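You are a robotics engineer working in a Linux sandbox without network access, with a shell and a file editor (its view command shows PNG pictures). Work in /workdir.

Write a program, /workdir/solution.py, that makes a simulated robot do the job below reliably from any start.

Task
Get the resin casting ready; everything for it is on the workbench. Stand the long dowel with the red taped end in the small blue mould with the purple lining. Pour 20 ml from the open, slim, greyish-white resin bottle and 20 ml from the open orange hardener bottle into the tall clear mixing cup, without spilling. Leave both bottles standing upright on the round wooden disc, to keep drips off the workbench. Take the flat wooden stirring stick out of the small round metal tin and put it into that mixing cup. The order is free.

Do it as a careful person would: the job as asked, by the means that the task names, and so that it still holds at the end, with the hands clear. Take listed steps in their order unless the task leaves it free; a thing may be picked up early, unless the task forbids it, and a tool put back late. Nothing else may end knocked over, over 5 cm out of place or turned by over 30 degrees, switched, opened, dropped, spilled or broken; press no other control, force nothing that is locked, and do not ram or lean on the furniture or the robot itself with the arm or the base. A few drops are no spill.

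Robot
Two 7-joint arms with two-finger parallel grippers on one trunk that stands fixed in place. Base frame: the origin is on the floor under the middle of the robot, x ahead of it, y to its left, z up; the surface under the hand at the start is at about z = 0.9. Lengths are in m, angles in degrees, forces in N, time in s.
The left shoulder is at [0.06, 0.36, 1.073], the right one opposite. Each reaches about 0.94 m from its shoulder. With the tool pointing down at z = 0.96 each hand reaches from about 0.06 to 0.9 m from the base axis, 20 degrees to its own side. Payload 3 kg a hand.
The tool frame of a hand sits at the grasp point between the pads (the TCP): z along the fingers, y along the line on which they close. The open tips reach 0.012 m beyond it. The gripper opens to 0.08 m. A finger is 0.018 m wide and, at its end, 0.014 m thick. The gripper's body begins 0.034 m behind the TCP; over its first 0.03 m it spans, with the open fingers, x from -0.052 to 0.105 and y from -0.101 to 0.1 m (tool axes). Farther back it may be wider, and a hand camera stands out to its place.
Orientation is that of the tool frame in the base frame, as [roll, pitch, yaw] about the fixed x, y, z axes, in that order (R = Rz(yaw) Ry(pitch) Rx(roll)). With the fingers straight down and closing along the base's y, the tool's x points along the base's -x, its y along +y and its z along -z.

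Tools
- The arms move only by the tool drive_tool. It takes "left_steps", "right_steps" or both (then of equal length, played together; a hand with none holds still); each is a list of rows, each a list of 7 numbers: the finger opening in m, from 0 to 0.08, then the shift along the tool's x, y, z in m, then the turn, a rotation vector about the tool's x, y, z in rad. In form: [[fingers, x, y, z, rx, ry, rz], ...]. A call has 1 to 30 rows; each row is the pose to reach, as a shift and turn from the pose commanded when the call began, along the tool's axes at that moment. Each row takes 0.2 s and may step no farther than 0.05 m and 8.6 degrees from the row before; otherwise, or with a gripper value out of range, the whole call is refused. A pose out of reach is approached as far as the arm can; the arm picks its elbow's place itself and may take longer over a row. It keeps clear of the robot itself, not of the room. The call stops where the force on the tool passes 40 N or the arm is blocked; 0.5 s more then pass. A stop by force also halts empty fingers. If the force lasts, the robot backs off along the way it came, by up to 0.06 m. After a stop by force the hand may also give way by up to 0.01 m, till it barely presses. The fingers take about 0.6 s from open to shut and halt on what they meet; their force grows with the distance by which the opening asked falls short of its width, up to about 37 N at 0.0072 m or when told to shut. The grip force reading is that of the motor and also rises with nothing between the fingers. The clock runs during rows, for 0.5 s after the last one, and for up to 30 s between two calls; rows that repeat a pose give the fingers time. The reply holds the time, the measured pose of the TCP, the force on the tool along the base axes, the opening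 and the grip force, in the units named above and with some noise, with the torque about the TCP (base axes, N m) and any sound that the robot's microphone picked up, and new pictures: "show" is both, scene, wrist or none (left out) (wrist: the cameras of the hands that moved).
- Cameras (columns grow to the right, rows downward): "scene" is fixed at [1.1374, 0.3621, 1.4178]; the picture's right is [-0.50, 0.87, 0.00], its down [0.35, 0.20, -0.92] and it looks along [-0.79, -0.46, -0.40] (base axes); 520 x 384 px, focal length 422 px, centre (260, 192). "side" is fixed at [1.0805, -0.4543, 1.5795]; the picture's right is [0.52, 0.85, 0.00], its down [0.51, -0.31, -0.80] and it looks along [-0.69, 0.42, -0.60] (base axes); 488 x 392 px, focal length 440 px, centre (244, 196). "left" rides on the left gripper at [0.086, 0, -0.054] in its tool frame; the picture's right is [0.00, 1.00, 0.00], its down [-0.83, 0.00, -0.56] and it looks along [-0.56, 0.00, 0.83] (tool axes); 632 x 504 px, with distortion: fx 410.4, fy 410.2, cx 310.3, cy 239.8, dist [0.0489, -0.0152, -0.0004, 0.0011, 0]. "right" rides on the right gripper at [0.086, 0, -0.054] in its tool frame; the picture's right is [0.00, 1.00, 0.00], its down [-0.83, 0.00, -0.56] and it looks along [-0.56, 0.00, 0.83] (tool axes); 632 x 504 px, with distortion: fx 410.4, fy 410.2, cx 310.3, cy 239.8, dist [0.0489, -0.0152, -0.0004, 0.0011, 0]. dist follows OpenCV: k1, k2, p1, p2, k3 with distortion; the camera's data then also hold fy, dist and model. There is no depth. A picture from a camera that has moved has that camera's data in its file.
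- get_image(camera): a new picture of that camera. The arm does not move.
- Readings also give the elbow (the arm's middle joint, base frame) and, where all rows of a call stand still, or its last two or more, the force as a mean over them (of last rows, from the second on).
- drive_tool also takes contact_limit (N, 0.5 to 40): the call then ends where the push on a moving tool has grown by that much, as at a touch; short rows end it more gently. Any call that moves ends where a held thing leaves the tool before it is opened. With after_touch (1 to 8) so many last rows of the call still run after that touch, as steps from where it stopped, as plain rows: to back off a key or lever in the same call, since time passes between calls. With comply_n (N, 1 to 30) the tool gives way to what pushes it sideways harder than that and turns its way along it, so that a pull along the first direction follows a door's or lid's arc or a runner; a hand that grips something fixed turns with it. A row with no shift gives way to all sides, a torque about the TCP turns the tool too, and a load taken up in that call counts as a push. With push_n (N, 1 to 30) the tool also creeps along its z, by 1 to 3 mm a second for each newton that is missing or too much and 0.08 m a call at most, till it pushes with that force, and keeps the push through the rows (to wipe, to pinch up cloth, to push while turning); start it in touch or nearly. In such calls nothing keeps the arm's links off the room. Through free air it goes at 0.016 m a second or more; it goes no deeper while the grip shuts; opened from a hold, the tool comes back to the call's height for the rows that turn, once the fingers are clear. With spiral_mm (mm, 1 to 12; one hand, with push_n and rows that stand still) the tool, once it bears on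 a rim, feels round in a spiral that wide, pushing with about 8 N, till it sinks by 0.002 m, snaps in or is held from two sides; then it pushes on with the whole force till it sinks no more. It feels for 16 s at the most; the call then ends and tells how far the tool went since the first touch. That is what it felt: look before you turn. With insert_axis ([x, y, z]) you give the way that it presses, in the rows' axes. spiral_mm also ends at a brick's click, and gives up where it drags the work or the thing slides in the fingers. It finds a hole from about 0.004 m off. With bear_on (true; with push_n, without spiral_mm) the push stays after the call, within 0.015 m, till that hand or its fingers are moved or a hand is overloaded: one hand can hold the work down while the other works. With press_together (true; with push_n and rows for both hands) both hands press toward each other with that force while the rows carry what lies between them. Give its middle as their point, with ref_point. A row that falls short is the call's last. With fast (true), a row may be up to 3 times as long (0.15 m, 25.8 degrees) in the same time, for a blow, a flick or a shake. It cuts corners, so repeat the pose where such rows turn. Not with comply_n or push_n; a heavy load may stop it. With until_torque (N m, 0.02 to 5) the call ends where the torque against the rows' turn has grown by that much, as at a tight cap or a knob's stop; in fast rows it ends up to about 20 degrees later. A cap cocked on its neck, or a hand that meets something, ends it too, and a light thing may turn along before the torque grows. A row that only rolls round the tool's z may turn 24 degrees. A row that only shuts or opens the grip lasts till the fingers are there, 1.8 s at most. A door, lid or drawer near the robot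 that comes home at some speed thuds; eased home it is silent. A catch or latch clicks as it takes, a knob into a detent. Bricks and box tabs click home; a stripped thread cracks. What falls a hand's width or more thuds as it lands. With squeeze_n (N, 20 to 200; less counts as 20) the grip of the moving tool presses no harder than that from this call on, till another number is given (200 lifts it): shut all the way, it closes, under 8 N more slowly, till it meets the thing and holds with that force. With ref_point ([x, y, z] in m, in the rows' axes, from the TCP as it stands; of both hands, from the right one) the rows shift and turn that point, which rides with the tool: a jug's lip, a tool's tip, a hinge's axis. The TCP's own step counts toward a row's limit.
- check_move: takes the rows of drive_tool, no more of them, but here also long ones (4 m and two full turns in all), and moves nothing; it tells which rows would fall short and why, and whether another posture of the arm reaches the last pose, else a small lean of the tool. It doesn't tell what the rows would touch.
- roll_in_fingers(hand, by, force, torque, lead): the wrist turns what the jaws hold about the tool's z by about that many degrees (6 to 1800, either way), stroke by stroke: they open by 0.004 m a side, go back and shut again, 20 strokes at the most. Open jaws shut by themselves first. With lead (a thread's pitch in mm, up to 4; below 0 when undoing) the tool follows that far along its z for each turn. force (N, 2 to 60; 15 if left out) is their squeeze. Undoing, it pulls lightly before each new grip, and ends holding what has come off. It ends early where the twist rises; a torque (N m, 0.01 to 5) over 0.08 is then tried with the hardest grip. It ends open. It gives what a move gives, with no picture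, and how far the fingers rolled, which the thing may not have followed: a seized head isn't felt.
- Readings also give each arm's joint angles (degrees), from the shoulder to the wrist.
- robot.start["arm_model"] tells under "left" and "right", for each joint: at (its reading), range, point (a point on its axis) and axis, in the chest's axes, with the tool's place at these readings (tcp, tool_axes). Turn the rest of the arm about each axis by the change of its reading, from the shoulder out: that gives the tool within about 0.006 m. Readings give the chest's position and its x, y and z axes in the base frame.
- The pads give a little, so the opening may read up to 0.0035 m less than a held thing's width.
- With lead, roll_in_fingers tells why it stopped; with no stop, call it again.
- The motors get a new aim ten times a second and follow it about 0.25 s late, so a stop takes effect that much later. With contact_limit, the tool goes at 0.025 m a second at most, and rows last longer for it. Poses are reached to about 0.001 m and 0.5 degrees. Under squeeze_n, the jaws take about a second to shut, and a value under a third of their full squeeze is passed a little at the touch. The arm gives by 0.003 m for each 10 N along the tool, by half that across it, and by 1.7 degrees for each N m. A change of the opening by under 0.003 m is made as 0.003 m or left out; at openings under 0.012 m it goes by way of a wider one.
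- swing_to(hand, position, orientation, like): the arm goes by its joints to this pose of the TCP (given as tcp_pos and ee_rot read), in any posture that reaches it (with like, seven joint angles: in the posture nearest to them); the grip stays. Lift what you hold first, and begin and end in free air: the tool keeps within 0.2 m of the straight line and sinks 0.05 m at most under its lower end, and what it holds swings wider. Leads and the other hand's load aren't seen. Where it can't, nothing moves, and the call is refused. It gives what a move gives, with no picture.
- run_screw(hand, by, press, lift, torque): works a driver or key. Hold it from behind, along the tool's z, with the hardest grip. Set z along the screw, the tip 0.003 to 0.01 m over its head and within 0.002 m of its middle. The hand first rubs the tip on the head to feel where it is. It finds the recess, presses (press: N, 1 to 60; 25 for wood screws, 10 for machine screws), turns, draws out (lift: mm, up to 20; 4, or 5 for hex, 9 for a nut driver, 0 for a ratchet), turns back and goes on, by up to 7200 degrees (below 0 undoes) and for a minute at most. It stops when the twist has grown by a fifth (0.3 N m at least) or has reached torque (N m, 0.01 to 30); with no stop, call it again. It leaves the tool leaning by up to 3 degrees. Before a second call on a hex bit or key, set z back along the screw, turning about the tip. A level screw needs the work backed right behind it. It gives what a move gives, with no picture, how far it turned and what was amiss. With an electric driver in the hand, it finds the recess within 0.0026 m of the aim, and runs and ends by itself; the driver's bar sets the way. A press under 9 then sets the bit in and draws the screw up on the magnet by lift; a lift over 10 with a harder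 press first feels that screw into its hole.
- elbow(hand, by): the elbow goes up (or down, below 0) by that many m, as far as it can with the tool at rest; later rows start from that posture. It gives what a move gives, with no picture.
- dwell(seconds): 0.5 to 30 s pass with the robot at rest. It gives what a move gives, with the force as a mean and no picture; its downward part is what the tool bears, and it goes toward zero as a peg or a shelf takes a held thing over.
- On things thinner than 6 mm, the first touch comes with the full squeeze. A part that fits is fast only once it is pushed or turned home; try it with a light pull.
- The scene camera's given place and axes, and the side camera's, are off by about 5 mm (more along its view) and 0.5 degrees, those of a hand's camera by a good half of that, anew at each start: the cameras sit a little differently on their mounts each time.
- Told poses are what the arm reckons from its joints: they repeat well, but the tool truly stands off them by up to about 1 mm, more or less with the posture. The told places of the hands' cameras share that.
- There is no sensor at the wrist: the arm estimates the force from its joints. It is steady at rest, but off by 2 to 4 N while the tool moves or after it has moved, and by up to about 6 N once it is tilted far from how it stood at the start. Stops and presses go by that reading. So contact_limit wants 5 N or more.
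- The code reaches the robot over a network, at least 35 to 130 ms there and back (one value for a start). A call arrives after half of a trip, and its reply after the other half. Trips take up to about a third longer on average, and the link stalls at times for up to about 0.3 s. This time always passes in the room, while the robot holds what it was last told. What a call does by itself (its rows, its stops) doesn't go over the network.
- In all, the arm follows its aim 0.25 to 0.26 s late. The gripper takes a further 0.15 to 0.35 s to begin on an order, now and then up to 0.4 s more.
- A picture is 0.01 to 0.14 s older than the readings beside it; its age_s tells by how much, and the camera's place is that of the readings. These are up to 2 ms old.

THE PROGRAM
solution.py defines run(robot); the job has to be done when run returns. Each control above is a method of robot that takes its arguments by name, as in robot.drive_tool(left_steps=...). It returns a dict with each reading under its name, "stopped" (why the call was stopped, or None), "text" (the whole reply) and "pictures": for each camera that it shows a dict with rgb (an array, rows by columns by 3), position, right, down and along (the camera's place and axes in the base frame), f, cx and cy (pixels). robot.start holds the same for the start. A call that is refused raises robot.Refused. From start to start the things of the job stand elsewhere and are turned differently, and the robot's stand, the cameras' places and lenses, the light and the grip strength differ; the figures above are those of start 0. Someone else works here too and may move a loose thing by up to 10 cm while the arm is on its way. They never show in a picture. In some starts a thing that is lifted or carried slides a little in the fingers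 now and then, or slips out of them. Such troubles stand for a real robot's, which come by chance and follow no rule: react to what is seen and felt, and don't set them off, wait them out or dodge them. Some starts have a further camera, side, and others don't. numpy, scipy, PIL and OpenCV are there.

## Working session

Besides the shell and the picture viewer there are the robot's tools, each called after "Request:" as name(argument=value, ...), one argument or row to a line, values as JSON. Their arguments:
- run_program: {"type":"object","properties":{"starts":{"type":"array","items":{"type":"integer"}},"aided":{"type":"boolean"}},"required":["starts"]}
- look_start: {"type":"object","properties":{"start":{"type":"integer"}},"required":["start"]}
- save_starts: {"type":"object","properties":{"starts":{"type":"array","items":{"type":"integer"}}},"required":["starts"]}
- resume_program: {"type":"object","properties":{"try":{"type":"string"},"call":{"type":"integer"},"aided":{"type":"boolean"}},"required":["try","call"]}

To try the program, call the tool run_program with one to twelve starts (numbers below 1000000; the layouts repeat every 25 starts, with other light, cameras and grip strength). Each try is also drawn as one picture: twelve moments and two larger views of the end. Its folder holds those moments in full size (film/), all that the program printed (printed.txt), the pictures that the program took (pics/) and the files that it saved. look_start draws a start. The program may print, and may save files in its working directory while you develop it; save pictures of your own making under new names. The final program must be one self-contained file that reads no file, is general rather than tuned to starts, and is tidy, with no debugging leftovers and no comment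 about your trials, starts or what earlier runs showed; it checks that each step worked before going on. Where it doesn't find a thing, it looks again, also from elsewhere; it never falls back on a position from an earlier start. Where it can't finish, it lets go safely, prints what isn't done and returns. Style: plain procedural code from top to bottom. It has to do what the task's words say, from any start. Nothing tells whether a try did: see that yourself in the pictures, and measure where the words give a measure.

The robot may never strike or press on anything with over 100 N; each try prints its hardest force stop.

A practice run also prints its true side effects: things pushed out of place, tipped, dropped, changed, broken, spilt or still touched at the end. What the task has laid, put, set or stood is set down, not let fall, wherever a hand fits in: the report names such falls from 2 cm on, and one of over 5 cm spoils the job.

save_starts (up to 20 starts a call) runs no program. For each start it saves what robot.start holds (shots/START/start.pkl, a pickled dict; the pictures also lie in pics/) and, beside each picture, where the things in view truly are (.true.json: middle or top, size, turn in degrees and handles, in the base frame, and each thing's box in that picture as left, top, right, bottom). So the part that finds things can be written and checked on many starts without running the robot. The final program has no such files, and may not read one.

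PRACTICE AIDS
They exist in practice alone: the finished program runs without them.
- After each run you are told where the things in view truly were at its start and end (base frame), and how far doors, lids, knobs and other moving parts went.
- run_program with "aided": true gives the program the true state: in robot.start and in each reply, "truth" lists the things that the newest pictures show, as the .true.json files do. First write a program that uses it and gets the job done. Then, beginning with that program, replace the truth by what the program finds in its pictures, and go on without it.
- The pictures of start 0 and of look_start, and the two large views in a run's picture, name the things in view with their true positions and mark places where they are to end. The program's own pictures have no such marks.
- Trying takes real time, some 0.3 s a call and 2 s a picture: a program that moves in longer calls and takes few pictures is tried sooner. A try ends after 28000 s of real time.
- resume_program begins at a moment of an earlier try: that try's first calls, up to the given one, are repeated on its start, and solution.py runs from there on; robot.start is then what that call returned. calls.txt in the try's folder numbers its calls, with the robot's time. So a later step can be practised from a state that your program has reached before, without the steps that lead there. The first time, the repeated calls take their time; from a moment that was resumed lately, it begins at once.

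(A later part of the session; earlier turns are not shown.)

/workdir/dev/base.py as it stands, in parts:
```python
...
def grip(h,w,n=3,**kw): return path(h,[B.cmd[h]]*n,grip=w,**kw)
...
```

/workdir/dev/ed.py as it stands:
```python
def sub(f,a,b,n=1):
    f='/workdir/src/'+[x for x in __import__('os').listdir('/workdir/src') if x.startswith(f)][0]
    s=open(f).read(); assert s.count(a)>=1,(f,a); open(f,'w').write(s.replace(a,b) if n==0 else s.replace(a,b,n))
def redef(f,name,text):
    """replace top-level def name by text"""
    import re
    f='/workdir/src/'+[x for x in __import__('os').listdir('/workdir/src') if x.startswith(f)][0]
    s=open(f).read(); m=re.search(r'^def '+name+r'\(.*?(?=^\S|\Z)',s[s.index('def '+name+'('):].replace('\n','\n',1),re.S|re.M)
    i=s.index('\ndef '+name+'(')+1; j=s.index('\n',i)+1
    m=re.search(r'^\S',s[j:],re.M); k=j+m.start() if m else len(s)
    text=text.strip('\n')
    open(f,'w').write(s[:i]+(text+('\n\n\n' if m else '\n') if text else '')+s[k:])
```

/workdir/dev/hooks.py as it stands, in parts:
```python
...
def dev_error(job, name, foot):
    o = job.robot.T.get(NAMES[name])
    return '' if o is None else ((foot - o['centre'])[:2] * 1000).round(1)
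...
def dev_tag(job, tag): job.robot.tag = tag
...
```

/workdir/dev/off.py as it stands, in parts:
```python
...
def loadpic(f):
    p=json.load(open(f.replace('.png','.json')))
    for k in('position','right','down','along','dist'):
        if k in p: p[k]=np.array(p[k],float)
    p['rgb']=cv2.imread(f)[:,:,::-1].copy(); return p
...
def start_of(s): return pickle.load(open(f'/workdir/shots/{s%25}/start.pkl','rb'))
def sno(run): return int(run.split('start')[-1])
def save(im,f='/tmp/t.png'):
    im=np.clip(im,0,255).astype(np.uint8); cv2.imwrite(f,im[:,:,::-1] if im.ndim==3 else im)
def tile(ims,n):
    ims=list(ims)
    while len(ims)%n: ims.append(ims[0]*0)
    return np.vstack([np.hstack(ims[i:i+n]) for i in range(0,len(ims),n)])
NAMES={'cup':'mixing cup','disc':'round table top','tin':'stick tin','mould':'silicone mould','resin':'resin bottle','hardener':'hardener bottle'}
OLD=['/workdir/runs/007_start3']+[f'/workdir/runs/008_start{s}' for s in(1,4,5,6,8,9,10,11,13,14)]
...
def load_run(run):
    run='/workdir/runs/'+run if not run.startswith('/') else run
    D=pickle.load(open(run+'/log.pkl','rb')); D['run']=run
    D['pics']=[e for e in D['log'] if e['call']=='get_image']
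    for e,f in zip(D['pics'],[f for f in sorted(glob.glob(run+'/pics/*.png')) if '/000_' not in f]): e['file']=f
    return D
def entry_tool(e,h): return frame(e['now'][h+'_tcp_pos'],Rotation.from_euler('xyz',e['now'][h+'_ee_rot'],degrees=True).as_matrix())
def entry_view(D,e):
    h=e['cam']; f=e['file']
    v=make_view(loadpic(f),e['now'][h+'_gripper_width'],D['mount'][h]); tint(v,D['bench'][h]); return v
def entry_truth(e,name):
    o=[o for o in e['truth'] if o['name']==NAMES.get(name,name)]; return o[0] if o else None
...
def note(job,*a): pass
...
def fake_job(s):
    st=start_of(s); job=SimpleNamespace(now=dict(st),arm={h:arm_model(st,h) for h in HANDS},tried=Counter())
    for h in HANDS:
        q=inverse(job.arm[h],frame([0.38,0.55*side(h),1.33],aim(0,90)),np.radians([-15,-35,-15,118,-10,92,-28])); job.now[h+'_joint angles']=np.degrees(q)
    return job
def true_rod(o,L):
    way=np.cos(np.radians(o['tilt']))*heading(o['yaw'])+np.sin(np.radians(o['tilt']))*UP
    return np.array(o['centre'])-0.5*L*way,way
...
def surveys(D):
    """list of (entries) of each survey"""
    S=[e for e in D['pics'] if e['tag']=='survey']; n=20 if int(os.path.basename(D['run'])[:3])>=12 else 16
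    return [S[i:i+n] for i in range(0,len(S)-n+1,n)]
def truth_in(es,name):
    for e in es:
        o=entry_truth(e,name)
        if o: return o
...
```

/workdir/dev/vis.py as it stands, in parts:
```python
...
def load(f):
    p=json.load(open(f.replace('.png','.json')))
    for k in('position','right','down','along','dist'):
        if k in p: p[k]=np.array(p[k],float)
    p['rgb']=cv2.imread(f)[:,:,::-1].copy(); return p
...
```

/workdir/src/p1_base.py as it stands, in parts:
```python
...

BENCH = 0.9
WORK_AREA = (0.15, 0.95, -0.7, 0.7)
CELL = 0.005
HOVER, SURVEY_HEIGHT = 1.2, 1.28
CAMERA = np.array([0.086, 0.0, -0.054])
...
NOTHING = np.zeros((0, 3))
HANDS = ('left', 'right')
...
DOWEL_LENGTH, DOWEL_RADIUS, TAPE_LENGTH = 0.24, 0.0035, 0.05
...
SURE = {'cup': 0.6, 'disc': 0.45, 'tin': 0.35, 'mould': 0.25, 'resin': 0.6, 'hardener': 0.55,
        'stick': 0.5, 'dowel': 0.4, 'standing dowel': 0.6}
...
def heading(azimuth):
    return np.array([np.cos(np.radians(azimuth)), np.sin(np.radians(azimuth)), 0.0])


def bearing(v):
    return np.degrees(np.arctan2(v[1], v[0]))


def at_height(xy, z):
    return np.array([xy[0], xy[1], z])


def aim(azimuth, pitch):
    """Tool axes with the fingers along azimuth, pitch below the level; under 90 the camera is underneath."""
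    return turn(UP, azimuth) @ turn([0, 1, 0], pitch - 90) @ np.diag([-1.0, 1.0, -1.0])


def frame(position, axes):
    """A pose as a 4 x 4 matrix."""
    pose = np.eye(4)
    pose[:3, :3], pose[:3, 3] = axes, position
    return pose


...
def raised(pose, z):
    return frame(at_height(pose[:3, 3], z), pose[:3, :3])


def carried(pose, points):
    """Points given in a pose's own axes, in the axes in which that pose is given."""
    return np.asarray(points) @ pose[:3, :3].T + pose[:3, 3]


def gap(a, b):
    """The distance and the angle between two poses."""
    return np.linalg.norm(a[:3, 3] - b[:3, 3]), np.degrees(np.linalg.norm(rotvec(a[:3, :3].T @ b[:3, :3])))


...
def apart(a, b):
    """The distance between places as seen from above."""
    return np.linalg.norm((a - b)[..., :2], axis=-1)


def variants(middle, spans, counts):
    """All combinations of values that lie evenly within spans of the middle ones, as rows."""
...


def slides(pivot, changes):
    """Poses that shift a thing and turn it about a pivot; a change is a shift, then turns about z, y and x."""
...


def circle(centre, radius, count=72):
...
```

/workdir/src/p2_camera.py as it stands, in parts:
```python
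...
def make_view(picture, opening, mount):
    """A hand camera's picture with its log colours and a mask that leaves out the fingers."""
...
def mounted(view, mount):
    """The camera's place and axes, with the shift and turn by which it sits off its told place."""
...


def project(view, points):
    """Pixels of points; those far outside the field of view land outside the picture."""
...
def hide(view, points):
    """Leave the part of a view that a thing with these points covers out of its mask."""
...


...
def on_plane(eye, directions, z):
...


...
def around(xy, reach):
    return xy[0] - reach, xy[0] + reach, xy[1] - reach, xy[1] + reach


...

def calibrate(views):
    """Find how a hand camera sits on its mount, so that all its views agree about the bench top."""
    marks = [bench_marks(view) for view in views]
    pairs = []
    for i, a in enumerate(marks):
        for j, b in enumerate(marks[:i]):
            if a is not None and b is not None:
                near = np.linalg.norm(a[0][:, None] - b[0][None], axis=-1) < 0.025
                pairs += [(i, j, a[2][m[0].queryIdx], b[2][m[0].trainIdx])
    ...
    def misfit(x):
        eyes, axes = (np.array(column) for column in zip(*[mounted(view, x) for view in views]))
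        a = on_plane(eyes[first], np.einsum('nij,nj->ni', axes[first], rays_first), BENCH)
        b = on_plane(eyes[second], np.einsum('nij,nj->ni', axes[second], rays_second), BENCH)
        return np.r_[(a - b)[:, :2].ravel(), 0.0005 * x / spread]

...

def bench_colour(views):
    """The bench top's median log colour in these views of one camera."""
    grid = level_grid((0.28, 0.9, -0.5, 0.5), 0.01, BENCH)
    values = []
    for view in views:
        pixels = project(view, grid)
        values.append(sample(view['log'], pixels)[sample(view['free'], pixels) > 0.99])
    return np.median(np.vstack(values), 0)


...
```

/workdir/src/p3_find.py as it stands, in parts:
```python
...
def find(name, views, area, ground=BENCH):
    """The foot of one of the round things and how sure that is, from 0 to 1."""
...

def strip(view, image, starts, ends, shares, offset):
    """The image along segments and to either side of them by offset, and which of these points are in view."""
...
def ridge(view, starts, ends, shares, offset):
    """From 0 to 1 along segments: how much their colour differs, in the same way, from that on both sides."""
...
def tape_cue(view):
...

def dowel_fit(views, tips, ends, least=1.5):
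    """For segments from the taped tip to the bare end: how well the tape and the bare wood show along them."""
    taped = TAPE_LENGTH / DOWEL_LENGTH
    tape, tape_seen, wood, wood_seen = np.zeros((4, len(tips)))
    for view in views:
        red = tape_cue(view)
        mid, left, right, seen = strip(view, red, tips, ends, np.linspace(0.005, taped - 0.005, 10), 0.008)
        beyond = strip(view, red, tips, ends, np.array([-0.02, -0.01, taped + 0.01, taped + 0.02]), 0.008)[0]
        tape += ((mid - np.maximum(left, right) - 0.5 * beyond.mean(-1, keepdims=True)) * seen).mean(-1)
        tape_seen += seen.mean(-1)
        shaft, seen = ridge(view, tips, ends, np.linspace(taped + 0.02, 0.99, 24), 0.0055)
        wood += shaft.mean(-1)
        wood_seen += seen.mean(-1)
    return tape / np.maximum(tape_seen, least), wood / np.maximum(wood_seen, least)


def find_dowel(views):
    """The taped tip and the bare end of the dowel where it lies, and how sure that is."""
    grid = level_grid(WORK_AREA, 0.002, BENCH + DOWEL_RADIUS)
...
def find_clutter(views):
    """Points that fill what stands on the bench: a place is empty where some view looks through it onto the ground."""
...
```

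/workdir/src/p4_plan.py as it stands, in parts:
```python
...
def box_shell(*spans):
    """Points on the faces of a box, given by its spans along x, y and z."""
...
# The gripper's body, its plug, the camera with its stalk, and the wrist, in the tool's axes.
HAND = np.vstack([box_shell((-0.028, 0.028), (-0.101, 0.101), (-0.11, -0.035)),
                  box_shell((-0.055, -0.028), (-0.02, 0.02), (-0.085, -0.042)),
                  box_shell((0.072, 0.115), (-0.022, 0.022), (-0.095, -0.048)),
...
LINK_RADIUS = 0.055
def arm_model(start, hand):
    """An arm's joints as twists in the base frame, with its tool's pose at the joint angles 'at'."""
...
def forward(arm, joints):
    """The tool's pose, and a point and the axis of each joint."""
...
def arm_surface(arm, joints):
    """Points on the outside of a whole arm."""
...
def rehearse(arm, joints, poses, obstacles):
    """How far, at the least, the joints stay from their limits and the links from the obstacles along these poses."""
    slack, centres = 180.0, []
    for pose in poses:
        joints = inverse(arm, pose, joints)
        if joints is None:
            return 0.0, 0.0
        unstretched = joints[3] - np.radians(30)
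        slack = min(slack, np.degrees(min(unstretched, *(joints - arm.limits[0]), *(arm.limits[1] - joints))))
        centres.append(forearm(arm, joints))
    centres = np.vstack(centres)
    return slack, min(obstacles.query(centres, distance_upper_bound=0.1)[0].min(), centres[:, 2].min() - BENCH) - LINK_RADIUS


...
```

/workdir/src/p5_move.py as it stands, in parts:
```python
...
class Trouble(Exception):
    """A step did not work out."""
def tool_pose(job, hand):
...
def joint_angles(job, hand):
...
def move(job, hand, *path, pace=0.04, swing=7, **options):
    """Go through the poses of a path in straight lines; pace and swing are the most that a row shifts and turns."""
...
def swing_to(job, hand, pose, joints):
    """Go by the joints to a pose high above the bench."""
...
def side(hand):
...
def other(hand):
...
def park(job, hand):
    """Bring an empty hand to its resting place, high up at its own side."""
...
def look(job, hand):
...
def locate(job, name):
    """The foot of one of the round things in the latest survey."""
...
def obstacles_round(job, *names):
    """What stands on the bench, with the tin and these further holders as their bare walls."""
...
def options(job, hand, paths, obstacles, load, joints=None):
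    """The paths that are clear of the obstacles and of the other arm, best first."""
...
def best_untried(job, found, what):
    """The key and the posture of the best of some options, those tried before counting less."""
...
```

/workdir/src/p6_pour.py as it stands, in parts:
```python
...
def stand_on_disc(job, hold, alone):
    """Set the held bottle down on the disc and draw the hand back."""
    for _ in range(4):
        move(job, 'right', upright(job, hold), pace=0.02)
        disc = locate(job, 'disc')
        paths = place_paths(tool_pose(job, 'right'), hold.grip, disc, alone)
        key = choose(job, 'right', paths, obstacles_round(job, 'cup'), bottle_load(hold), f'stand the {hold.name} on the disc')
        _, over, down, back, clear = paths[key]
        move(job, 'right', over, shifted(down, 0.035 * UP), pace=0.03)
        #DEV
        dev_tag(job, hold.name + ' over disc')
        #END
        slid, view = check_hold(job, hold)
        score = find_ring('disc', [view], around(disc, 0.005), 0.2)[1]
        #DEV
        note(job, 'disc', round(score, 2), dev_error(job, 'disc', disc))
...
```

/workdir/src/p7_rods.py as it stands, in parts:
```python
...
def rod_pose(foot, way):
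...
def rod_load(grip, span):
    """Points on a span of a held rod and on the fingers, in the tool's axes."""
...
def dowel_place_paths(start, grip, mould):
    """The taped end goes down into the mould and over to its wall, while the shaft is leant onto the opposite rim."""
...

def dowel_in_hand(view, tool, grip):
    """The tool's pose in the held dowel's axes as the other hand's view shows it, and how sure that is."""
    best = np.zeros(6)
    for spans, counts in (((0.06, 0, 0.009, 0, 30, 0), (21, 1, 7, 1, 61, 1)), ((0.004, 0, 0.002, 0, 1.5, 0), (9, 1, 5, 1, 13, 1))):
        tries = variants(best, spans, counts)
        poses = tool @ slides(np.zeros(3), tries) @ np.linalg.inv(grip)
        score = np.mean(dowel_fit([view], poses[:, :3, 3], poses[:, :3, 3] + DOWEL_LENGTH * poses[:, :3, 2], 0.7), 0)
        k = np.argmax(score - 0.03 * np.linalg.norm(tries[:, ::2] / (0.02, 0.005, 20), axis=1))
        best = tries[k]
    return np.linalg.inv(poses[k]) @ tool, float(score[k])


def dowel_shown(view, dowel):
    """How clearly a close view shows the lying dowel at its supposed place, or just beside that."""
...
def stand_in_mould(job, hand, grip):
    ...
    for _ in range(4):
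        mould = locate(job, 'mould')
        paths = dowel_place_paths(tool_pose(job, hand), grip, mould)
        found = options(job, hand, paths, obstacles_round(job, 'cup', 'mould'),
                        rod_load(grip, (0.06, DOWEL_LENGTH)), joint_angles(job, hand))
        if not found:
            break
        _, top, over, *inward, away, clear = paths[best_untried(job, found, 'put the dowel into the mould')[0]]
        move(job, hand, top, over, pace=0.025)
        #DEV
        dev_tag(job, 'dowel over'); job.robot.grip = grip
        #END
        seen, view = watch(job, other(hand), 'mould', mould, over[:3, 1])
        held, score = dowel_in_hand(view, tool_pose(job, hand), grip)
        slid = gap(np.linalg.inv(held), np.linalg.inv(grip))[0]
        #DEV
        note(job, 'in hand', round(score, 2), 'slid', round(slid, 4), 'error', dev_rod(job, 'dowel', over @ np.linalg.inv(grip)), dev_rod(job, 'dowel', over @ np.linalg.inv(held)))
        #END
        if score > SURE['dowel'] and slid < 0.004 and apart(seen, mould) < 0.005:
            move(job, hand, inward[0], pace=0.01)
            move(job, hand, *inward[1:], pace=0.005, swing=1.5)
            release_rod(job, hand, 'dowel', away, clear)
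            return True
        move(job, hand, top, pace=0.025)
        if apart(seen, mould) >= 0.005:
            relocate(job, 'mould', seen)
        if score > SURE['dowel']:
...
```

```bash
cd /workdir; cat > /tmp/s7.py <<'EOF'
exec(open('dev/off.py').read())
D=load_run('013_start59'); ims=[]
for e in D['pics']:
    if e['tag']=='dowel over':
        v=entry_view(D,e); h=other(e['cam']); tool=entry_tool(e,h); o=entry_truth(e,'dowel'); im=v['rgb'].copy()
        a,w=true_rod(dict(o,yaw=o['yaw']+180),0.24)
        for p in project(v,np.array([a,a+0.05*w,a+0.24*w])): cv2.circle(im,tuple(int(x) for x in p),2,(0,255,0),-1)
        ims.append(im[:,100:540])
for e in D['log'][485:489]: print(e['n'],e['call'],e['now']['right_tcp_pos'],e['now']['right_joint angles'],e['now']['right_elbow'],e['now']['right_wrist_force'],e['now']['left_tcp_pos'],e['now']['left_elbow'])
save(np.vstack([tile(ims,3)]))
EOF
python3 /tmp/s7.py; grep -n -E '^ *48[5-8]' runs/013_start59/calls.txt | cut -c1-300; grep -h 'in hand' runs/01[23]_start*/dev.txt | cut -d' ' -f3- | tr -s ' ' | sed -E 's/ elev [0-9/]+ az [-0-9/.]+//g'
```

```text
485 drive_tool [0.38, -0.5496, 1.3296] [-18.9, -29.2, -7.8, 108.9, -3.9, 100.1, -26.5] [-0.0221, -0.3439, 1.3891] [-0.9, -0.3, -0.7] [0.3991, 0.0879, 1.1184] [0.1269, 0.2261, 1.3629]
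486 drive_tool [0.3797, -0.5498, 1.3295] [-18.9, -29.2, -7.8, 108.9, -3.9, 100.1, -26.5] [-0.0221, -0.3439, 1.3891] [-1.7, -0.6, -0.4] [0.3835, 0.0795, 1.0631] [0.169, 0.178, 1.322]
487 swing_to [0.244, -0.1119, 1.2807] [25.1, -62.5, 16.1, 141.2, 17.7, 76.1, -8.8] [-0.1701, -0.443, 1.2891] [1.7, -2.2, -1.3] [0.3838, 0.0794, 1.0629] [0.169, 0.178, 1.322]
488 drive_tool [0.2441, -0.112, 1.2809] [25.1, -62.5, 16.1, 141.2, 17.7, 76.1, -8.8] [-0.1701, -0.443, 1.2891] [1.7, -2.3, -1.1] [0.5638, -0.0818, 0.9381] [0.211, 0.1911, 1.3081]
485:485 854.2 s drive_tool
486:486 857.5 s drive_tool
487:487 860.0 s swing_to
488:488 866.2 s drive_tool
in hand 0.63 slid 0.0021 error [0.9 0.7 0. ] [0.2 0.7 1.1]
in hand 0.45 slid 0.002 error [ 0.7 0.1 -2. ] [-6. 0.1 -0.2]
in hand 0.56 slid 0.0005 error [ 1. -1. 1.1] [ 1.9 -1. 0.7]
in hand 0.74 slid 0.0 error [-0.2 0.2 -0.6] [-0.2 0.2 -0.6]
in hand 0.68 slid 0.0021 error [-0.9 0.2 -2.5] [ 0.3 0.2 -0.4]
in hand 0.74 slid 0.001 error [ 1.4 -0.1 -0.1] [ 1.4 -0.1 -1.1]
in hand 0.45 slid 0.0017 error [-1.2 -0.7 -2.4] [ 0.6 -0.7 -1.3]
in hand 0.77 slid 0.0032 error [-1.3 -0.7 -0.2] [ 0.2 -0.7 0.8]
in hand 0.94 slid 0.0026 error [ 1.7 -0.1 -0.3] [ 2. -0.1 -1.3]
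in hand 0.91 slid 0.0022 error [-0.3 1.5 -3.8] [-1.7 1.5 -2. ]
in hand 0.77 slid 0.0036 error [2.2 1.4 0.6] [0.7 1.4 0.8]
in hand 0.9 slid 0.0026 error [ 0.1 -0.2 -1.8] [ 1.1 -0.2 -1. ]
in hand 0.96 slid 0.0008 error [-0.8 1.4 0.7] [-0.6 1.4 0.6]
in hand 0.65 slid 0.0086 error [-0.2 0.2 -2.7] [2.6 0.2 5.2]
in hand 0.66 slid 0.0059 error [1.8 0. 6.1] [4.1 0. 0.2]
in hand 0.57 slid 0.0035 error [-0.7 0.5 -0.4] [0.3 0.5 1.1]
in hand 0.71 slid 0.0017 error [-0. -0. -1.7] [-0.7 -0. -1.6]
```

View /tmp/t.png

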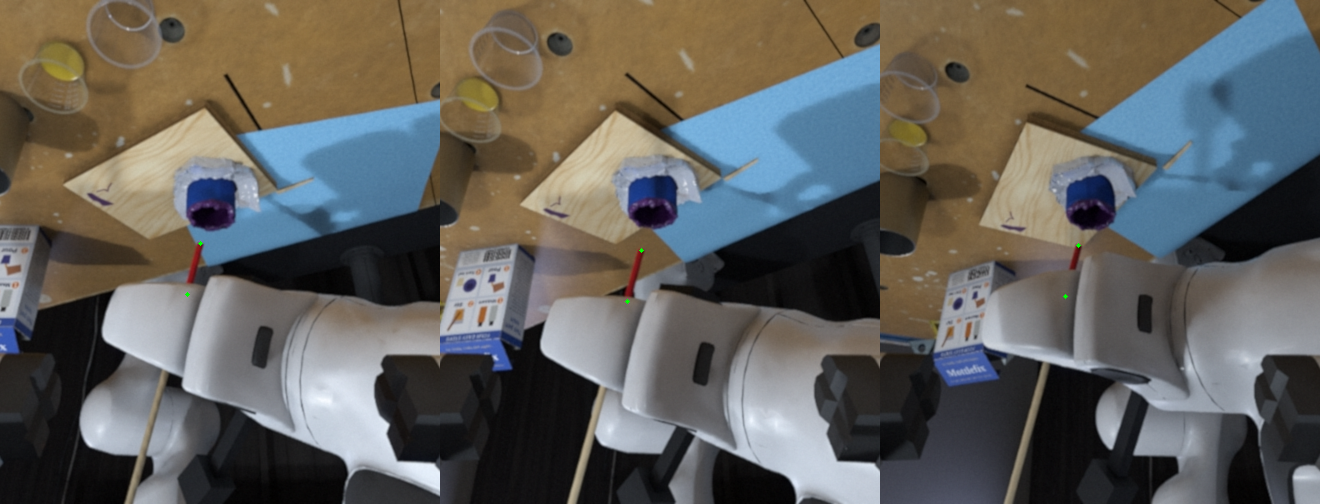

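```bash
cd /workdir; ls runs/013_start59/film | head -30; python3 -c "
import cv2,numpy as np
a=cv2.imread('start0/pics/000_scene.png'); b=cv2.imread('start0/pics/000_side.png')
cv2.imwrite('/tmp/t.png',np.hstack([a,b[:384]]))"
```

```text
00_0s.png
01_37s.png
02_65s.png
03_128s.png
04_199s.png
05_279s.png
06_345s.png
07_477s.png
08_663s.png
09_866s.png
10_983s.png
11_1106s.png
```

View /tmp/t.png

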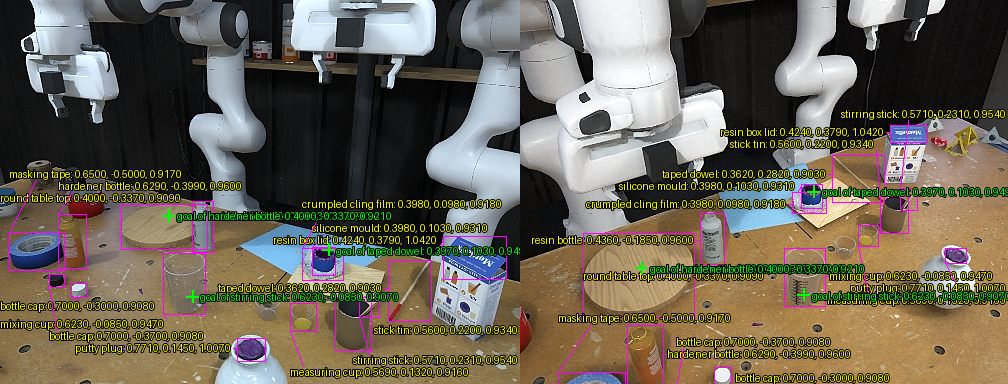

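```bash
cd /workdir; cp runs/013_start59/film/09_866s.png /tmp/t.png; python3 - <<'EOF'
exec(open('/workdir/dev/off.py').read())
D=load_run('013_start59'); print(D['log'][487]['text'])
EOF
```

```text
clock: 860.0
left_tcp_pos: [0.3838, 0.0794, 1.0629]
left_ee_rot: [179.7, -70.8, 120.5]
left_wrist_force: [3.2, 3.8, -3.2]
left_ft_torque: [-0.06, 0.43, 0.42]
left_gripper_width: 0.0057
left_finger_force: 20.5
left_joint angles: [67.9, 26.6, -23.2, 94.3, -11.1, 129.0, -20.9]
left_elbow: [0.169, 0.178, 1.322]
right_tcp_pos: [0.244, -0.1119, 1.2807]
right_ee_rot: [-179.6, 24.0, -136.0]
right_wrist_force: [1.7, -2.2, -1.3]
right_ft_torque: [0.36, 0.04, 0.09]
right_gripper_width: 0.0796
right_finger_force: 0.1
right_joint angles: [25.1, -62.5, 16.1, 141.2, 17.7, 76.1, -8.8]
right_elbow: [-0.1701, -0.443, 1.2891]
the right upper arm leant on something, up to 18 N
chest position: [0.0007, 0.0002, 1.073]
chest axes: [[1.0, 0.0, -0.0005], [0.0, 1.0, -0.0001], [0.0005, 0.0001, 1.0]]
stops so far: 1
stopped (right hand): the arm was blocked; the commanded pose is now the measured one
```

View /tmp/t.png

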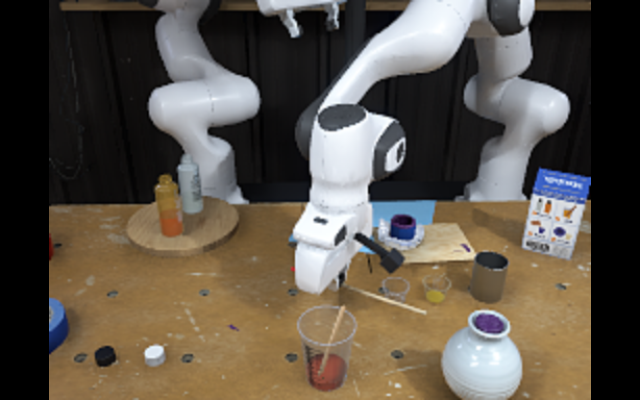

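```bash
cd /workdir; cat > /tmp/s8.py <<'EOF'
exec(open('/workdir/dev/off.py').read())
for run in sorted(glob.glob('runs/01[23]_start*/log.pkl')):
    D=pickle.load(open(run,'rb')); out=[]
    for h in HANDS:
        e=min(D['log'],key=lambda e:e['now'][h+'_elbow'][0]); s=min([e for e in D['log'] if e['tag']=='survey'][:62],key=lambda e:e['now'][h+'_elbow'][0])
        out.append(f"{h[0]} {e['now'][h+'_elbow'][0]:.3f} {e['tag']} {e['call']} (survey {s['now'][h+'_elbow'][0]:.3f})")
    print(run[5:16],*out)
EOF
python3 /tmp/s8.py; grep -l leant -r runs/01* --include=*.txt | head
```

```text
012_start26 l -0.023 survey swing_to (survey -0.023) r -0.091 survey drive_tool (survey -0.091)
012_start27 l -0.022 survey swing_to (survey -0.022) r -0.114 resin shut drive_tool (survey -0.102)
012_start28 l -0.023 stick over swing_to (survey -0.023) r -0.031 survey swing_to (survey -0.022)
012_start30 l -0.023 survey drive_tool (survey -0.023) r -0.023 survey swing_to (survey -0.023)
012_start31 l -0.023 survey swing_to (survey -0.023) r -0.023 survey swing_to (survey -0.023)
012_start32 l -0.023 survey drive_tool (survey -0.022) r -0.029 resin over disc drive_tool (survey -0.022)
012_start36 l -0.023 survey swing_to (survey -0.022) r -0.023 survey swing_to (survey -0.022)
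013_start37 l -0.023 resin near drive_tool (survey -0.022) r -0.023 survey drive_tool (survey -0.023)
013_start38 l -0.116 dowel near drive_tool (survey -0.022) r -0.023 survey swing_to (survey -0.023)
013_start39 l -0.023 stick over swing_to (survey -0.022) r -0.101 survey swing_to (survey -0.022)
013_start50 l -0.023 survey swing_to (survey -0.022) r -0.040 resin shut drive_tool (survey -0.026)
013_start54 l -0.022 stick over swing_to (survey -0.022) r -0.023 dowel over swing_to (survey -0.023)
013_start58 l -0.023 survey dwell (survey -0.023) r -0.022 survey swing_to (survey -0.022)
013_start59 l -0.024 stick over swing_to (survey -0.023) r -0.170 dowel over swing_to (survey -0.022)
013_start60 l -0.023 survey drive_tool (survey -0.022) r -0.062 resin over disc drive_tool (survey -0.022)
runs/011_start1/dev.txt
runs/011_start10/dev.txt
runs/011_start11/dev.txt
runs/011_start13/dev.txt
runs/011_start14/dev.txt
runs/011_start3/dev.txt
runs/011_start4/dev.txt
runs/011_start5/dev.txt
```

```bash
cd /workdir; cat > /tmp/e5.py <<'EOF'
exec(open('dev/ed.py').read())
sub('p1',"BENCH = 0.9\n","BENCH = 0.9\nBACK = -0.16  # no part of an arm may go farther back, where the shelf is\n")
sub('p4',"""    return slack, min(obstacles.query(centres, distance_upper_bound=0.1)[0].min(), centres[:, 2].min() - BENCH) - LINK_RADIUS""",
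"""    nearest = obstacles.query(centres, distance_upper_bound=0.1)[0].min()
    return slack, min(nearest, centres[:, 2].min() - BENCH, centres[:, 0].min() - BACK) - LINK_RADIUS""")
sub('p4',"""HAND = np.vstack([box_shell((-0.028, 0.028), (-0.101, 0.101), (-0.11, -0.035)),
""","""PALM = box_shell((-0.028, 0.028), (-0.101, 0.101), (-0.11, -0.035))
HAND = np.vstack([PALM,
""")
redef('p3','dowel_fit','''
def dowel_fit(views, tips, ends, least=1.5):
    """For segments from the taped tip to the bare end: how well the tape with its ends, and the bare wood, show along them."""
    taped = TAPE_LENGTH / DOWEL_LENGTH
    near = np.array([0.004, 0.009, 0.014])
    tape, tape_seen, wood, wood_seen = np.zeros((4, len(tips)))
    for view in views:
        red = tape_cue(view)
        mid, left, right, seen = strip(view, red, tips, ends, np.linspace(0.01, taped - 0.01, 10), 0.008)
        inner, outer = (strip(view, red, tips, ends, np.r_[sign * near, taped - sign * near], 0.008) for sign in (1, -1))
        seen = np.c_[seen, inner[3] & outer[3]]
        tape += (np.c_[mid - np.maximum(left, right), inner[0] - outer[0]] * seen).mean(-1)
        tape_seen += seen.mean(-1)
        shaft, seen = ridge(view, tips, ends, np.linspace(taped + 0.02, 0.99, 24), 0.0055)
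        wood += shaft.mean(-1)
        wood_seen += seen.mean(-1)
    return tape / np.maximum(tape_seen, least), wood / np.maximum(wood_seen, least)
''')
redef('p7','dowel_in_hand','''
def dowel_in_hand(view, tool, grip):
    """The tool's pose in the held dowel's axes as the other hand's view shows it, and how sure that is."""
    hide(view, carried(tool, PALM))
    best = np.zeros(6)
    for spans, counts in (((0.06, 0, 0.009, 0, 30, 0), (41, 1, 7, 1, 61, 1)), ((0.003, 0, 0.002, 0, 1.5, 0), (9, 1, 5, 1, 13, 1))):
        tries = variants(best, spans, counts)
        poses = tool @ slides(np.zeros(3), tries) @ np.linalg.inv(grip)
        score = np.mean(dowel_fit([view], poses[:, :3, 3], poses[:, :3, 3] + DOWEL_LENGTH * poses[:, :3, 2], 0.3), 0)
        k = np.argmax(score - 0.04 * np.linalg.norm(tries[:, ::2] / (0.01, 0.005, 10), axis=1))
        best = tries[k]
    return np.linalg.inv(poses[k]) @ tool, float(score[k])
''')
EOF
python3 /tmp/e5.py; cat > /tmp/d2.py <<'EOF'
exec(open('dev/off.py').read())
def err(o,pose): return ((carried(np.linalg.inv(pose), o['centre']) - [0, 0, 0.12]) * 1000).round(1)
for run in sorted(glob.glob('runs/01[23]_start*/log.pkl')):
    D=load_run(run[5:-8]); out=[]
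    for i,e in enumerate(D['pics']):
        if e['tag']=='dowel near':
            es=[x for x in D['pics'][:i] if x['tag']=='survey'][-20:]
            V=[entry_view(D,x) for x in es]; u,w,sc=find_dowel(V); d=rod_pose(u,w-u); del V
            out.append(f"L{sc:.2f}{err(truth_in(es,'dowel'),d)[1:]}")
        if e['tag']=='dowel over':
            v=entry_view(D,e); h=other(e['cam']); tool=entry_tool(e,h); g=e['grip'].copy(); o=entry_truth(e,'dowel')
            held,sc=dowel_in_hand(v,tool,g); 
            out.append(f"H{sc:.2f}{err(o,tool@np.linalg.inv(held))[::2]} s{gap(np.linalg.inv(held),np.linalg.inv(g))[0]*1000:.0f}")
            g2=slides(g[:3,3],np.array([[0,0,0.012,0,8,0]]))[0]@g; held2,sc=dowel_in_hand(v,tool,g2); out.append(f"off{gap(np.linalg.inv(held),np.linalg.inv(held2))[0]*1000:.0f}")
    print(run[14:16],*out)
EOF
python3 /tmp/d2.py
```

```text
26 L0.69[-0.6 -0.9] H0.88[ 1.2 -0.3] s2 off1
27 L0.84[-0.3 -0.8] H0.79[1.2 0.5] s1 off7
28 L0.75[-0.9  0.9] H0.95[-0.  0.] s1 off1
30 L0.68[-0.4 -1.3] H0.99[ 0.  -0.9] s1 off0
31 L0.70[-0.4 -1.9] H0.89[ 0.3 -1. ] s2 off0
32 L0.64[ 0.7 -0.1] H0.99[ 0.1 -1.4] s2 off0
36 L0.86[-1.1 -0.8] L0.83[-1.  -0.3] H0.86[-0.7  0.8] s2 off1
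37 L0.74[ 0.3 -0.9] H0.99[-0.6 -0.4] s2 off0
38 L0.78[-1.2 -0. ] H0.94[ 0.4 -0.4] s3 off1
39 L0.81[ 0.1 -1.3] H0.88[-0.5 -0.2] s3 off1
50 L0.69[2.  0.1] H0.99[ 0.2 -0.1] s4 off0
54 L0.71[ 0.8 -0.3] L0.70[-0.7 -1.7] H0.88[-0.1 -1.5] s1 off1
58 L0.69[ 1.8 -0.3] H0.95[-0.7  0.1] s1 off0
59 L0.82[-0.8 -1.4] L0.78[-2.4 -1.1] H0.94[ 2.3 -0.3] s3 off0 H0.84[4.2 0.4] s0 off1 L0.80[-2.  -1.7] H0.99[-0.6 -1.6] s1 off2
60 L0.68[-0.8 -1.5] H0.98[-0.8 -1.7] s3 off0
```

```bash
cd /workdir; cat > /tmp/w1.py <<'EOF'
exec(open('dev/off.py').read())
D=load_run('013_start54'); e=D['log'][387]; job=fake_job(54); job.now=dict(e['now'])
es=[x for x in D['pics'] if x['tag']=='survey' and x['n']<387][-20:]; V=[entry_view(D,x) for x in es]
C=find_clutter(V); mould=at_height(truth_in(es,'mould')['centre'],BENCH); tool=entry_tool(e,'left'); facing=tool[:3,1]
print(bearing(facing),tool[:3,3],job.now['left_elbow'])
hand='right'; others=arm_surface(job.arm['left'],joint_angles(job,'left'))
for dist,h in ((0.33,0.27),(0.26,0.24),(0.4,0.27),(0.3,0.2)):
  out=[]
  for azimuth in range(0,211,15):
    way = heading(-azimuth * side(hand)); axes = aim(bearing(way), 65)
    pose = frame(at_height(mould - dist * way, BENCH + h) - axes @ CAMERA, axes); path=[raised(pose, SURVEY_HEIGHT), pose]
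    r=options(job,hand,{0:path},C,NOTHING)
    out.append(f"{azimuth}:{abs(way@facing):.1f}/{r[0][0] if r else 0:.1f}")
  print(dist,h,*out)
EOF
python3 /tmp/w1.py
```

```text
29.987938613449057 [0.3574 0.1727 1.186 ] [0.0179, 0.129, 1.3]
0.33 0.27 0:0.9/0.0 15:1.0/0.0 30:1.0/0.0 45:1.0/0.0 60:0.9/0.0 75:0.7/0.0 90:0.5/0.0 105:0.3/0.0 120:0.0/0.0 135:0.3/0.0 150:0.5/0.0 165:0.7/0.0 180:0.9/0.0 195:1.0/0.0 210:1.0/0.0
0.26 0.24 0:0.9/0.0 15:1.0/0.0 30:1.0/0.0 45:1.0/0.0 60:0.9/0.0 75:0.7/0.0 90:0.5/0.0 105:0.3/0.0 120:0.0/0.0 135:0.3/0.0 150:0.5/0.0 165:0.7/0.0 180:0.9/0.0 195:1.0/0.0 210:1.0/0.0
0.4 0.27 0:0.9/0.0 15:1.0/0.0 30:1.0/0.0 45:1.0/0.0 60:0.9/0.0 75:0.7/0.4 90:0.5/0.7 105:0.3/0.8 120:0.0/0.9 135:0.3/0.8 150:0.5/0.0 165:0.7/0.0 180:0.9/0.0 195:1.0/0.0 210:1.0/0.0
0.3 0.2 0:0.9/0.0 15:1.0/0.0 30:1.0/0.0 45:1.0/0.0 60:0.9/0.0 75:0.7/0.0 90:0.5/0.0 105:0.3/0.0 120:0.0/0.0 135:0.3/0.0 150:0.5/0.0 165:0.7/0.0 180:0.9/0.0 195:1.0/0.0 210:1.0/0.0
```

```bash
cd /workdir; cat > /tmp/e6.py <<'EOF'
exec(open('dev/ed.py').read())
redef('p5','watch','''
def lookouts(hand, place, facing=None):
    """Ways down to poses from which a hand's camera sees a place, looking along facing if that is given."""
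    paths = {}
    for azimuth in range(0, 181, 15):
        way = heading(-azimuth * side(hand))
        for pitch, distance in ((65, 0.33), (80, 0.33), (66, 0.41)) if facing is None or abs(way @ facing) > 0.6 else ():
            axes = aim(bearing(way), pitch)
            pose = frame(at_height(place - distance * way, BENCH + 0.27) - axes @ CAMERA, axes)
            paths[azimuth, pitch] = [raised(pose, SURVEY_HEIGHT), pose]
    return paths


def watch(job, hand, name, place, facing=None):
    """Have a free hand find a thing near a place, from up to three lookouts; returns its foot and the view."""
    paths = lookouts(hand, place, facing)
    for _ in range(3):
        key, joints = best_untried(job, options(job, hand, paths, obstacles_round(job, 'cup'), NOTHING), f'look at the {name}')
        high, pose = paths[key]
        paths = {further: path for further, path in paths.items() if abs(further[0] - key[0]) > 20}
        job.opening[hand] = 0.08
        swing_to(job, hand, high, joints)
        move(job, hand, pose)
        view = look(job, hand)
        park(job, hand)
        foot, score = find(name, [view], around(place, 0.12))
        #DEV
        note(job, 'watch', name, foot.round(4), round(score, 2), dev_error(job, name, foot))
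        #END
        if score > SURE[name]:
            return foot, view
    raise Trouble(f'the {name} is no longer near its place')
''')
sub('p7',"""    for _ in range(4):
        mould = locate(job, 'mould')
        paths = dowel_place_paths(tool_pose(job, hand), grip, mould)
        found = options(job, hand, paths, obstacles_round(job, 'cup', 'mould'),
                        rod_load(grip, (0.06, DOWEL_LENGTH)), joint_angles(job, hand))
""","""    for _ in range(6):
        mould, obstacles = locate(job, 'mould'), obstacles_round(job, 'cup', 'mould')
        paths = dowel_place_paths(tool_pose(job, hand), grip, mould)
        found = options(job, hand, paths, obstacles, rod_load(grip, (0.06, DOWEL_LENGTH)), joint_angles(job, hand))
""")
sub('p7',"""        move(job, hand, top, over, pace=0.025)
        #DEV
        dev_tag(job, 'dowel over'); job.robot.grip = grip
""","""        move(job, hand, top, over, pace=0.025)
        if not options(job, other(hand), lookouts(other(hand), mould, over[:3, 1]), obstacles, NOTHING):
            move(job, hand, top, pace=0.025)
            continue
        #DEV
        dev_tag(job, 'dowel over'); job.robot.grip = grip.copy()
""")
sub('p7',"slid < 0.004 and","slid < 0.005 and")
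EOF
python3 /tmp/e6.py; cat > /tmp/c1.py <<'EOF'
exec(open('dev/off.py').read())
src=open('src/p2_camera.py').read(); i=src.index('def calibrate'); j=src.index('def bench_colour')
exec(src[i:j].replace("    return x\n","    return x,misfit,first,second\n"))
for run in ('013_start50','013_start59','013_start38'):
    D=load_run(run); S=surveys(D)
    for k in (0,1):
        es=[e for e in S[k] if e['cam']=='right']; V=[make_view(loadpic(e['file']),0.08,np.zeros(6)) for e in es]
        x,mf,a,b=calibrate(V); r=mf(x)[:-6].reshape(-1,2)*1000
        print(run,k,(x*1000).round(1),np.median(np.linalg.norm(r,axis=1)).round(2),[json.load(open(e['file'].replace('.png','.json'))).get('age_s') for e in es][:3])
        if k==0 and '50' in run:
            for i in range(10): print(i,' '.join(f"{j}:({np.median(r[m,0]):.1f},{np.median(r[m,1]):.1f}|{m.sum()})" for j in range(i) for m in [(a==i)&(b==j)] if m.sum()>15))
EOF
python3 /tmp/c1.py
```

```text
013_start50 0 [-2.4 -2.5 -1.8 -2.8  3.3  4.5] 1.6 [0.038, 0.044, 0.036]
0 
1 0:(0.1,-1.1|122)
2 0:(0.1,-1.8|80) 1:(0.1,-0.6|115)
3 2:(0.9,-0.1|52)
4 0:(2.0,-5.4|24) 1:(0.5,-1.9|43) 2:(0.4,1.3|102) 3:(-0.6,1.5|43)
5 2:(0.7,1.2|42) 3:(-0.5,1.6|23) 4:(0.2,0.5|75)
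6 0:(1.0,-1.2|17) 2:(0.2,1.3|33) 3:(-0.9,1.4|16) 4:(-0.4,0.9|53) 5:(-0.6,0.1|90)
7 0:(-0.4,0.6|76) 1:(-0.4,1.5|39) 2:(-0.8,1.4|41) 4:(-1.6,1.3|48) 5:(-1.6,0.0|55) 6:(-1.3,0.1|112)
8 0:(0.2,-0.1|34) 1:(-0.1,1.0|82) 2:(-0.2,1.2|77) 3:(-0.9,0.7|28) 4:(-1.2,-0.7|56) 5:(-1.3,-0.6|24) 6:(-1.6,-1.2|33) 7:(-0.0,-0.3|41)
9 0:(-0.1,0.1|70) 1:(0.1,1.1|95) 2:(0.1,1.6|68) 4:(-3.3,0.7|31) 6:(-2.5,-1.3|23) 7:(-1.0,0.1|41) 8:(-0.1,0.0|52)
013_start50 1 [-1.8 -2.3 -2.  -2.2  2.3  3.6] 1.58 [0.035, 0.017, 0.022]
013_start59 0 [-1.5  2.2  0.6 -2.1 -1.9 -3.5] 0.93 [0.138, 0.121, 0.122]
013_start59 1 [-1.6  2.1  0.2 -2.4 -1.5 -2.9] 0.9 [0.107, 0.133, 0.118]
013_start38 0 [ 1.  -0.5 -5.3  0.5 -3.1 -1.1] 0.59 [0.029, 0.038, 0.048]
013_start38 1 [ 0.9 -0.7 -5.2 -0.2 -3.2 -0.9] 0.64 [0.036, 0.032, 0.048]
```

```bash
cd /workdir; cat > /tmp/c2.py <<'EOF'
exec(open('dev/off.py').read())
src=open('src/p2_camera.py').read(); i=src.index('def calibrate'); j=src.index('def bench_colour')
exec(src[i:j].replace("    return x\n","    return x,first,second,rays_first,rays_second\n"))
for run,h in (('013_start50','right'),('013_start59','right'),('013_start39','right'),('013_start39','left'),('013_start38','right')):
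    D=load_run(run); S=surveys(D); arm=arm_model(start_of(sno(run)),h)
    es=[e for e in S[0] if e['cam']==h]; V=[make_view(loadpic(e['file']),0.08,np.zeros(6)) for e in es]
    x0,first,second,ra,rb=calibrate(V)
    Q=[np.radians(e['now'][h+'_joint angles']) for e in es]
    def mf(x,mode):
        e=x[6:]; A,B=ra.copy(),rb.copy(); z=BENCH; pri=0.0005*x[:6]/np.repeat([0.003,0.005],3)
        eyes,axes=(np.array(c) for c in zip(*[mounted(v,x) for v in [V[0]]])) if 0 else (np.array(c) for c in zip(*[mounted(v,x[:6]) for v in V]))
        if mode=='f': A[:,:2]*=1+e[0]; B[:,:2]*=1+e[0]
        if mode=='k':
            for R in (A,B): R[:,:2]*=(1+e[0]+e[1]*(R[:,:2]**2).sum(1))[:,None]
        if mode=='z': z=BENCH+e[0]
        if mode=='j':
            T=[forward(arm,q+e)[0]@np.linalg.inv(forward(arm,q)[0]) for q in Q]
            eyes=np.array([carried(t,p) for t,p in zip(T,eyes)]); axes=np.array([t[:3,:3]@a for t,a in zip(T,axes)]); pri=np.r_[pri,0.0005*e/0.002]
        a=on_plane(eyes[first],np.einsum('nij,nj->ni',axes[first],A),z); b=on_plane(eyes[second],np.einsum('nij,nj->ni',axes[second],B),z)
        return np.r_[(a-b)[:,:2].ravel(),pri]
    for mode,n in (('',0),('f',1),('k',2),('z',1),('j',7)):
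        x=least_squares(mf,np.r_[x0,np.zeros(n)],args=(mode,),loss='cauchy',f_scale=0.0007,x_scale=0.003).x
        r=mf(x,mode)[:2*len(first)].reshape(-1,2)*1000
        print(run,h,mode,np.median(np.linalg.norm(r,axis=1)).round(2),(x*1000).round(1))
EOF
python3 /tmp/c2.py
```

```text
013_start50 right  1.6 [-2.4 -2.5 -1.8 -2.8  3.3  4.5]
013_start50 right f 1.62 [-2.3 -2.4 -0.6 -2.5  3.   4.4  2.6]
013_start50 right k 1.6 [-1.9 -2.6  0.3 -2.9  2.4  4.   3.9  2.9]
013_start50 right z 1.6 [-2.5 -2.4 -2.  -2.7  3.4  4.6  0.3]
013_start50 right j 0.54 [-1.2 -0.5 -1.8  0.6  3.  -0.1 28.7  1.1 -0.8  0.6  4.9 -1.4 -0.1]
013_start59 right  0.93 [-1.5  2.2  0.6 -2.1 -1.9 -3.5]
013_start59 right f 0.92 [-1.5  2.5  1.6 -1.5 -1.8 -3.5  2.2]
013_start59 right k 0.92 [-1.6  2.3  1.8 -1.9 -1.6 -3.5  1.4  4. ]
013_start59 right z 0.8 [-1.6  1.3  2.1 -1.8 -1.6 -3.6 -2.2]
013_start59 right j 0.55 [-1.4  2.6  0.6 -1.7 -2.  -3.1  0.8  0.1  0.3  2.6  0.5  1.3 -0.4]
013_start39 right  0.9 [1.7 3.7 0.8 0.  1.1 3. ]
013_start39 right f 0.85 [ 1.6  3.2 -1.3 -1.   1.2  3.  -4.5]
013_start39 right k 0.85 [ 1.6  3.2 -1.3 -1.1  1.2  3.  -4.7  0.6]
013_start39 right z 0.9 [ 1.7  3.7  0.9  0.   1.1  3.  -0.1]
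013_start39 right j 0.8 [ 1.5  3.5  1.  -0.3  1.1  3.6 62.7 -1.   0.3  0.6 -0.5 -0.1 -0. ]
013_start39 left  0.96 [ 0.6 -1.  -0.2 -8.4  2.  -1.2]
013_start39 left f 1.01 [ 0.6 -1.6 -2.6 -9.6  1.9 -1.2 -5.2]
013_start39 left k 0.94 [ 0.5 -1.5 -2.6 -9.4  2.1 -1.2 -4.6 -2.5]
013_start39 left z 0.94 [ 0.6 -0.9 -0.5 -8.6  2.1 -1.2  0.5]
013_start39 left j 0.87 [ 0.8 -0.7 -0.6 -8.4  1.  -0.  -0.3 -0.8 -0.4  2.2  0.9 -1.8  0.7]
013_start38 right  0.59 [ 1.  -0.5 -5.3  0.5 -3.1 -1.1]
013_start38 right f 0.58 [ 1.  -0.8 -6.5 -0.2 -3.1 -1.1 -2.5]
013_start38 right k 0.57 [ 1.  -0.8 -6.5 -0.1 -3.1 -1.1 -2.3 -0.6]
013_start38 right z 0.58 [ 1.  -0.4 -5.5  0.4 -3.1 -1.1  0.3]
013_start38 right j 0.45 [ 0.8 -0.6 -5.4  0.  -2.7 -1.4 -0.3  0.1  0.4  0.1 -0.6 -0.1  0.9]
```

```bash
cd /workdir; cat > /tmp/c3.py <<'EOF'
exec(open('dev/off.py').read())
src=open('src/p2_camera.py').read(); i=src.index('def calibrate'); j=src.index('def bench_colour')
exec(src[i:j].replace("    return x\n","    return x,first,second,rays_first,rays_second\n"))
tot={}
for run in sorted(glob.glob('runs/01[23]_start*/log.pkl'))[::-1]:
    run=run[5:-8]; D=load_run(run); S=surveys(D); W={0:[],1:[]}
    for h in HANDS:
        arm=arm_model(start_of(sno(run)),h)
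        es=[e for e in S[0] if e['cam']==h]; V=[entry_view(D,e) for e in es]
        x0,first,second,ra,rb=calibrate(V)
        Q=[np.radians(e['now'][h+'_joint angles']) for e in es]; I=[np.linalg.inv(forward(arm,q)[0]) for q in Q]
        def cams(x):
            eyes,axes=(np.array(c) for c in zip(*[mounted(v,x[:6]) for v in V]))
            T=[forward(arm,q+np.r_[0,x[6:],0])[0]@i for q,i in zip(Q,I)]
            return np.array([carried(t,p) for t,p in zip(T,eyes)]),np.array([t[:3,:3]@a for t,a in zip(T,axes)])
        def mf(x):
            eyes,axes=cams(x)
            a=on_plane(eyes[first],np.einsum('nij,nj->ni',axes[first],ra),BENCH); b=on_plane(eyes[second],np.einsum('nij,nj->ni',axes[second],rb),BENCH)
            return np.r_[(a-b)[:,:2].ravel(),0.0005*x/np.r_[np.repeat([0.003,0.005],3),[0.001]*5]]
        x=least_squares(mf,np.r_[x0,np.zeros(5)],loss='cauchy',f_scale=0.0007,x_scale=0.003).x
        W[0]+=V; W[1]+=[{**v,'eye':e,'axes':a} for v,e,a in zip(V,*cams(x))]
    out=[]
    for k in W:
        E=[]
        for n in ('cup','disc','tin','mould','resin','hardener'):
            c=truth_in(S[0],n)['centre']; E.append(apart(find(n,W[k],around(c,0.012))[0],np.array(c))*1000)
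        out.append(np.round(E,1)); tot.setdefault(k,[]).append(E)
    print(run[-2:],*out,flush=True); del W,V
for k in tot: print(k,np.sqrt(np.mean(np.square(tot[k]))),np.max(tot[k]))
EOF
python3 /tmp/c3.py
```

```text
60 [0.7 1.4 0.  0.  0.  1.2] [0.7 1.1 1.  1.  1.1 0.3]
59 [1.6 4.  1.  1.  3.  1.1] [0.7 1.1 1.4 1.  1.1 1.2]
58 [0.7 0.7 1.4 1.  1.9 1.8] [0.7 0.7 1.4 1.  1.4 1.7]
54 [0.7 1.4 0.  0.  0.3 1.2] [0.7 1.4 0.  0.  0.7 1.7]
50 [2.5 3.5 1.4 1.  3.  2.7] [0.7 1.1 1.  0.  0.7 0.7]
39 [0.7 1.4 1.4 2.  1.7 0.5] [0.7 1.4 0.  1.  0.7 0.7]
38 [0.7 1.4 1.  1.  0.5 1.1] [0.7 1.4 1.  1.  0.5 0.5]
37 [0.7 1.1 0.  1.  0.5 0.7] [0.7 1.1 1.  1.  0.5 0.7]
36 [0.7 0.7 1.  1.4 0.7 0.5] [0.7 1.4 1.4 1.  1.2 1.4]
32 [0.7 1.1 1.4 0.  1.2 1.1] [0.7 1.4 1.  1.  0.7 1.4]
31 [1.6 1.1 1.4 1.4 0.7 1.1] [2.9 2.5 0.  2.2 1.8 3.1]
30 [0.7 1.4 1.  0.  1.4 1.1] [0.7 1.1 0.  0.  0.5 0.5]
28 [0.7 1.1 1.  2.2 0.7 0.3] [2.5 0.7 3.2 3.  2.4 1.7]
27 [0.7 0.7 2.2 0.  0.3 0.7] [1.6 2.1 2.  1.  1.2 2.4]
26 [0.7 1.1 1.  1.  0.9 0.7] [0.7 1.4 1.4 1.  1.2 0.5]
0 1.3165593253416497 4.031122161293006
1 1.3191368935329733 3.1622769062622975
```

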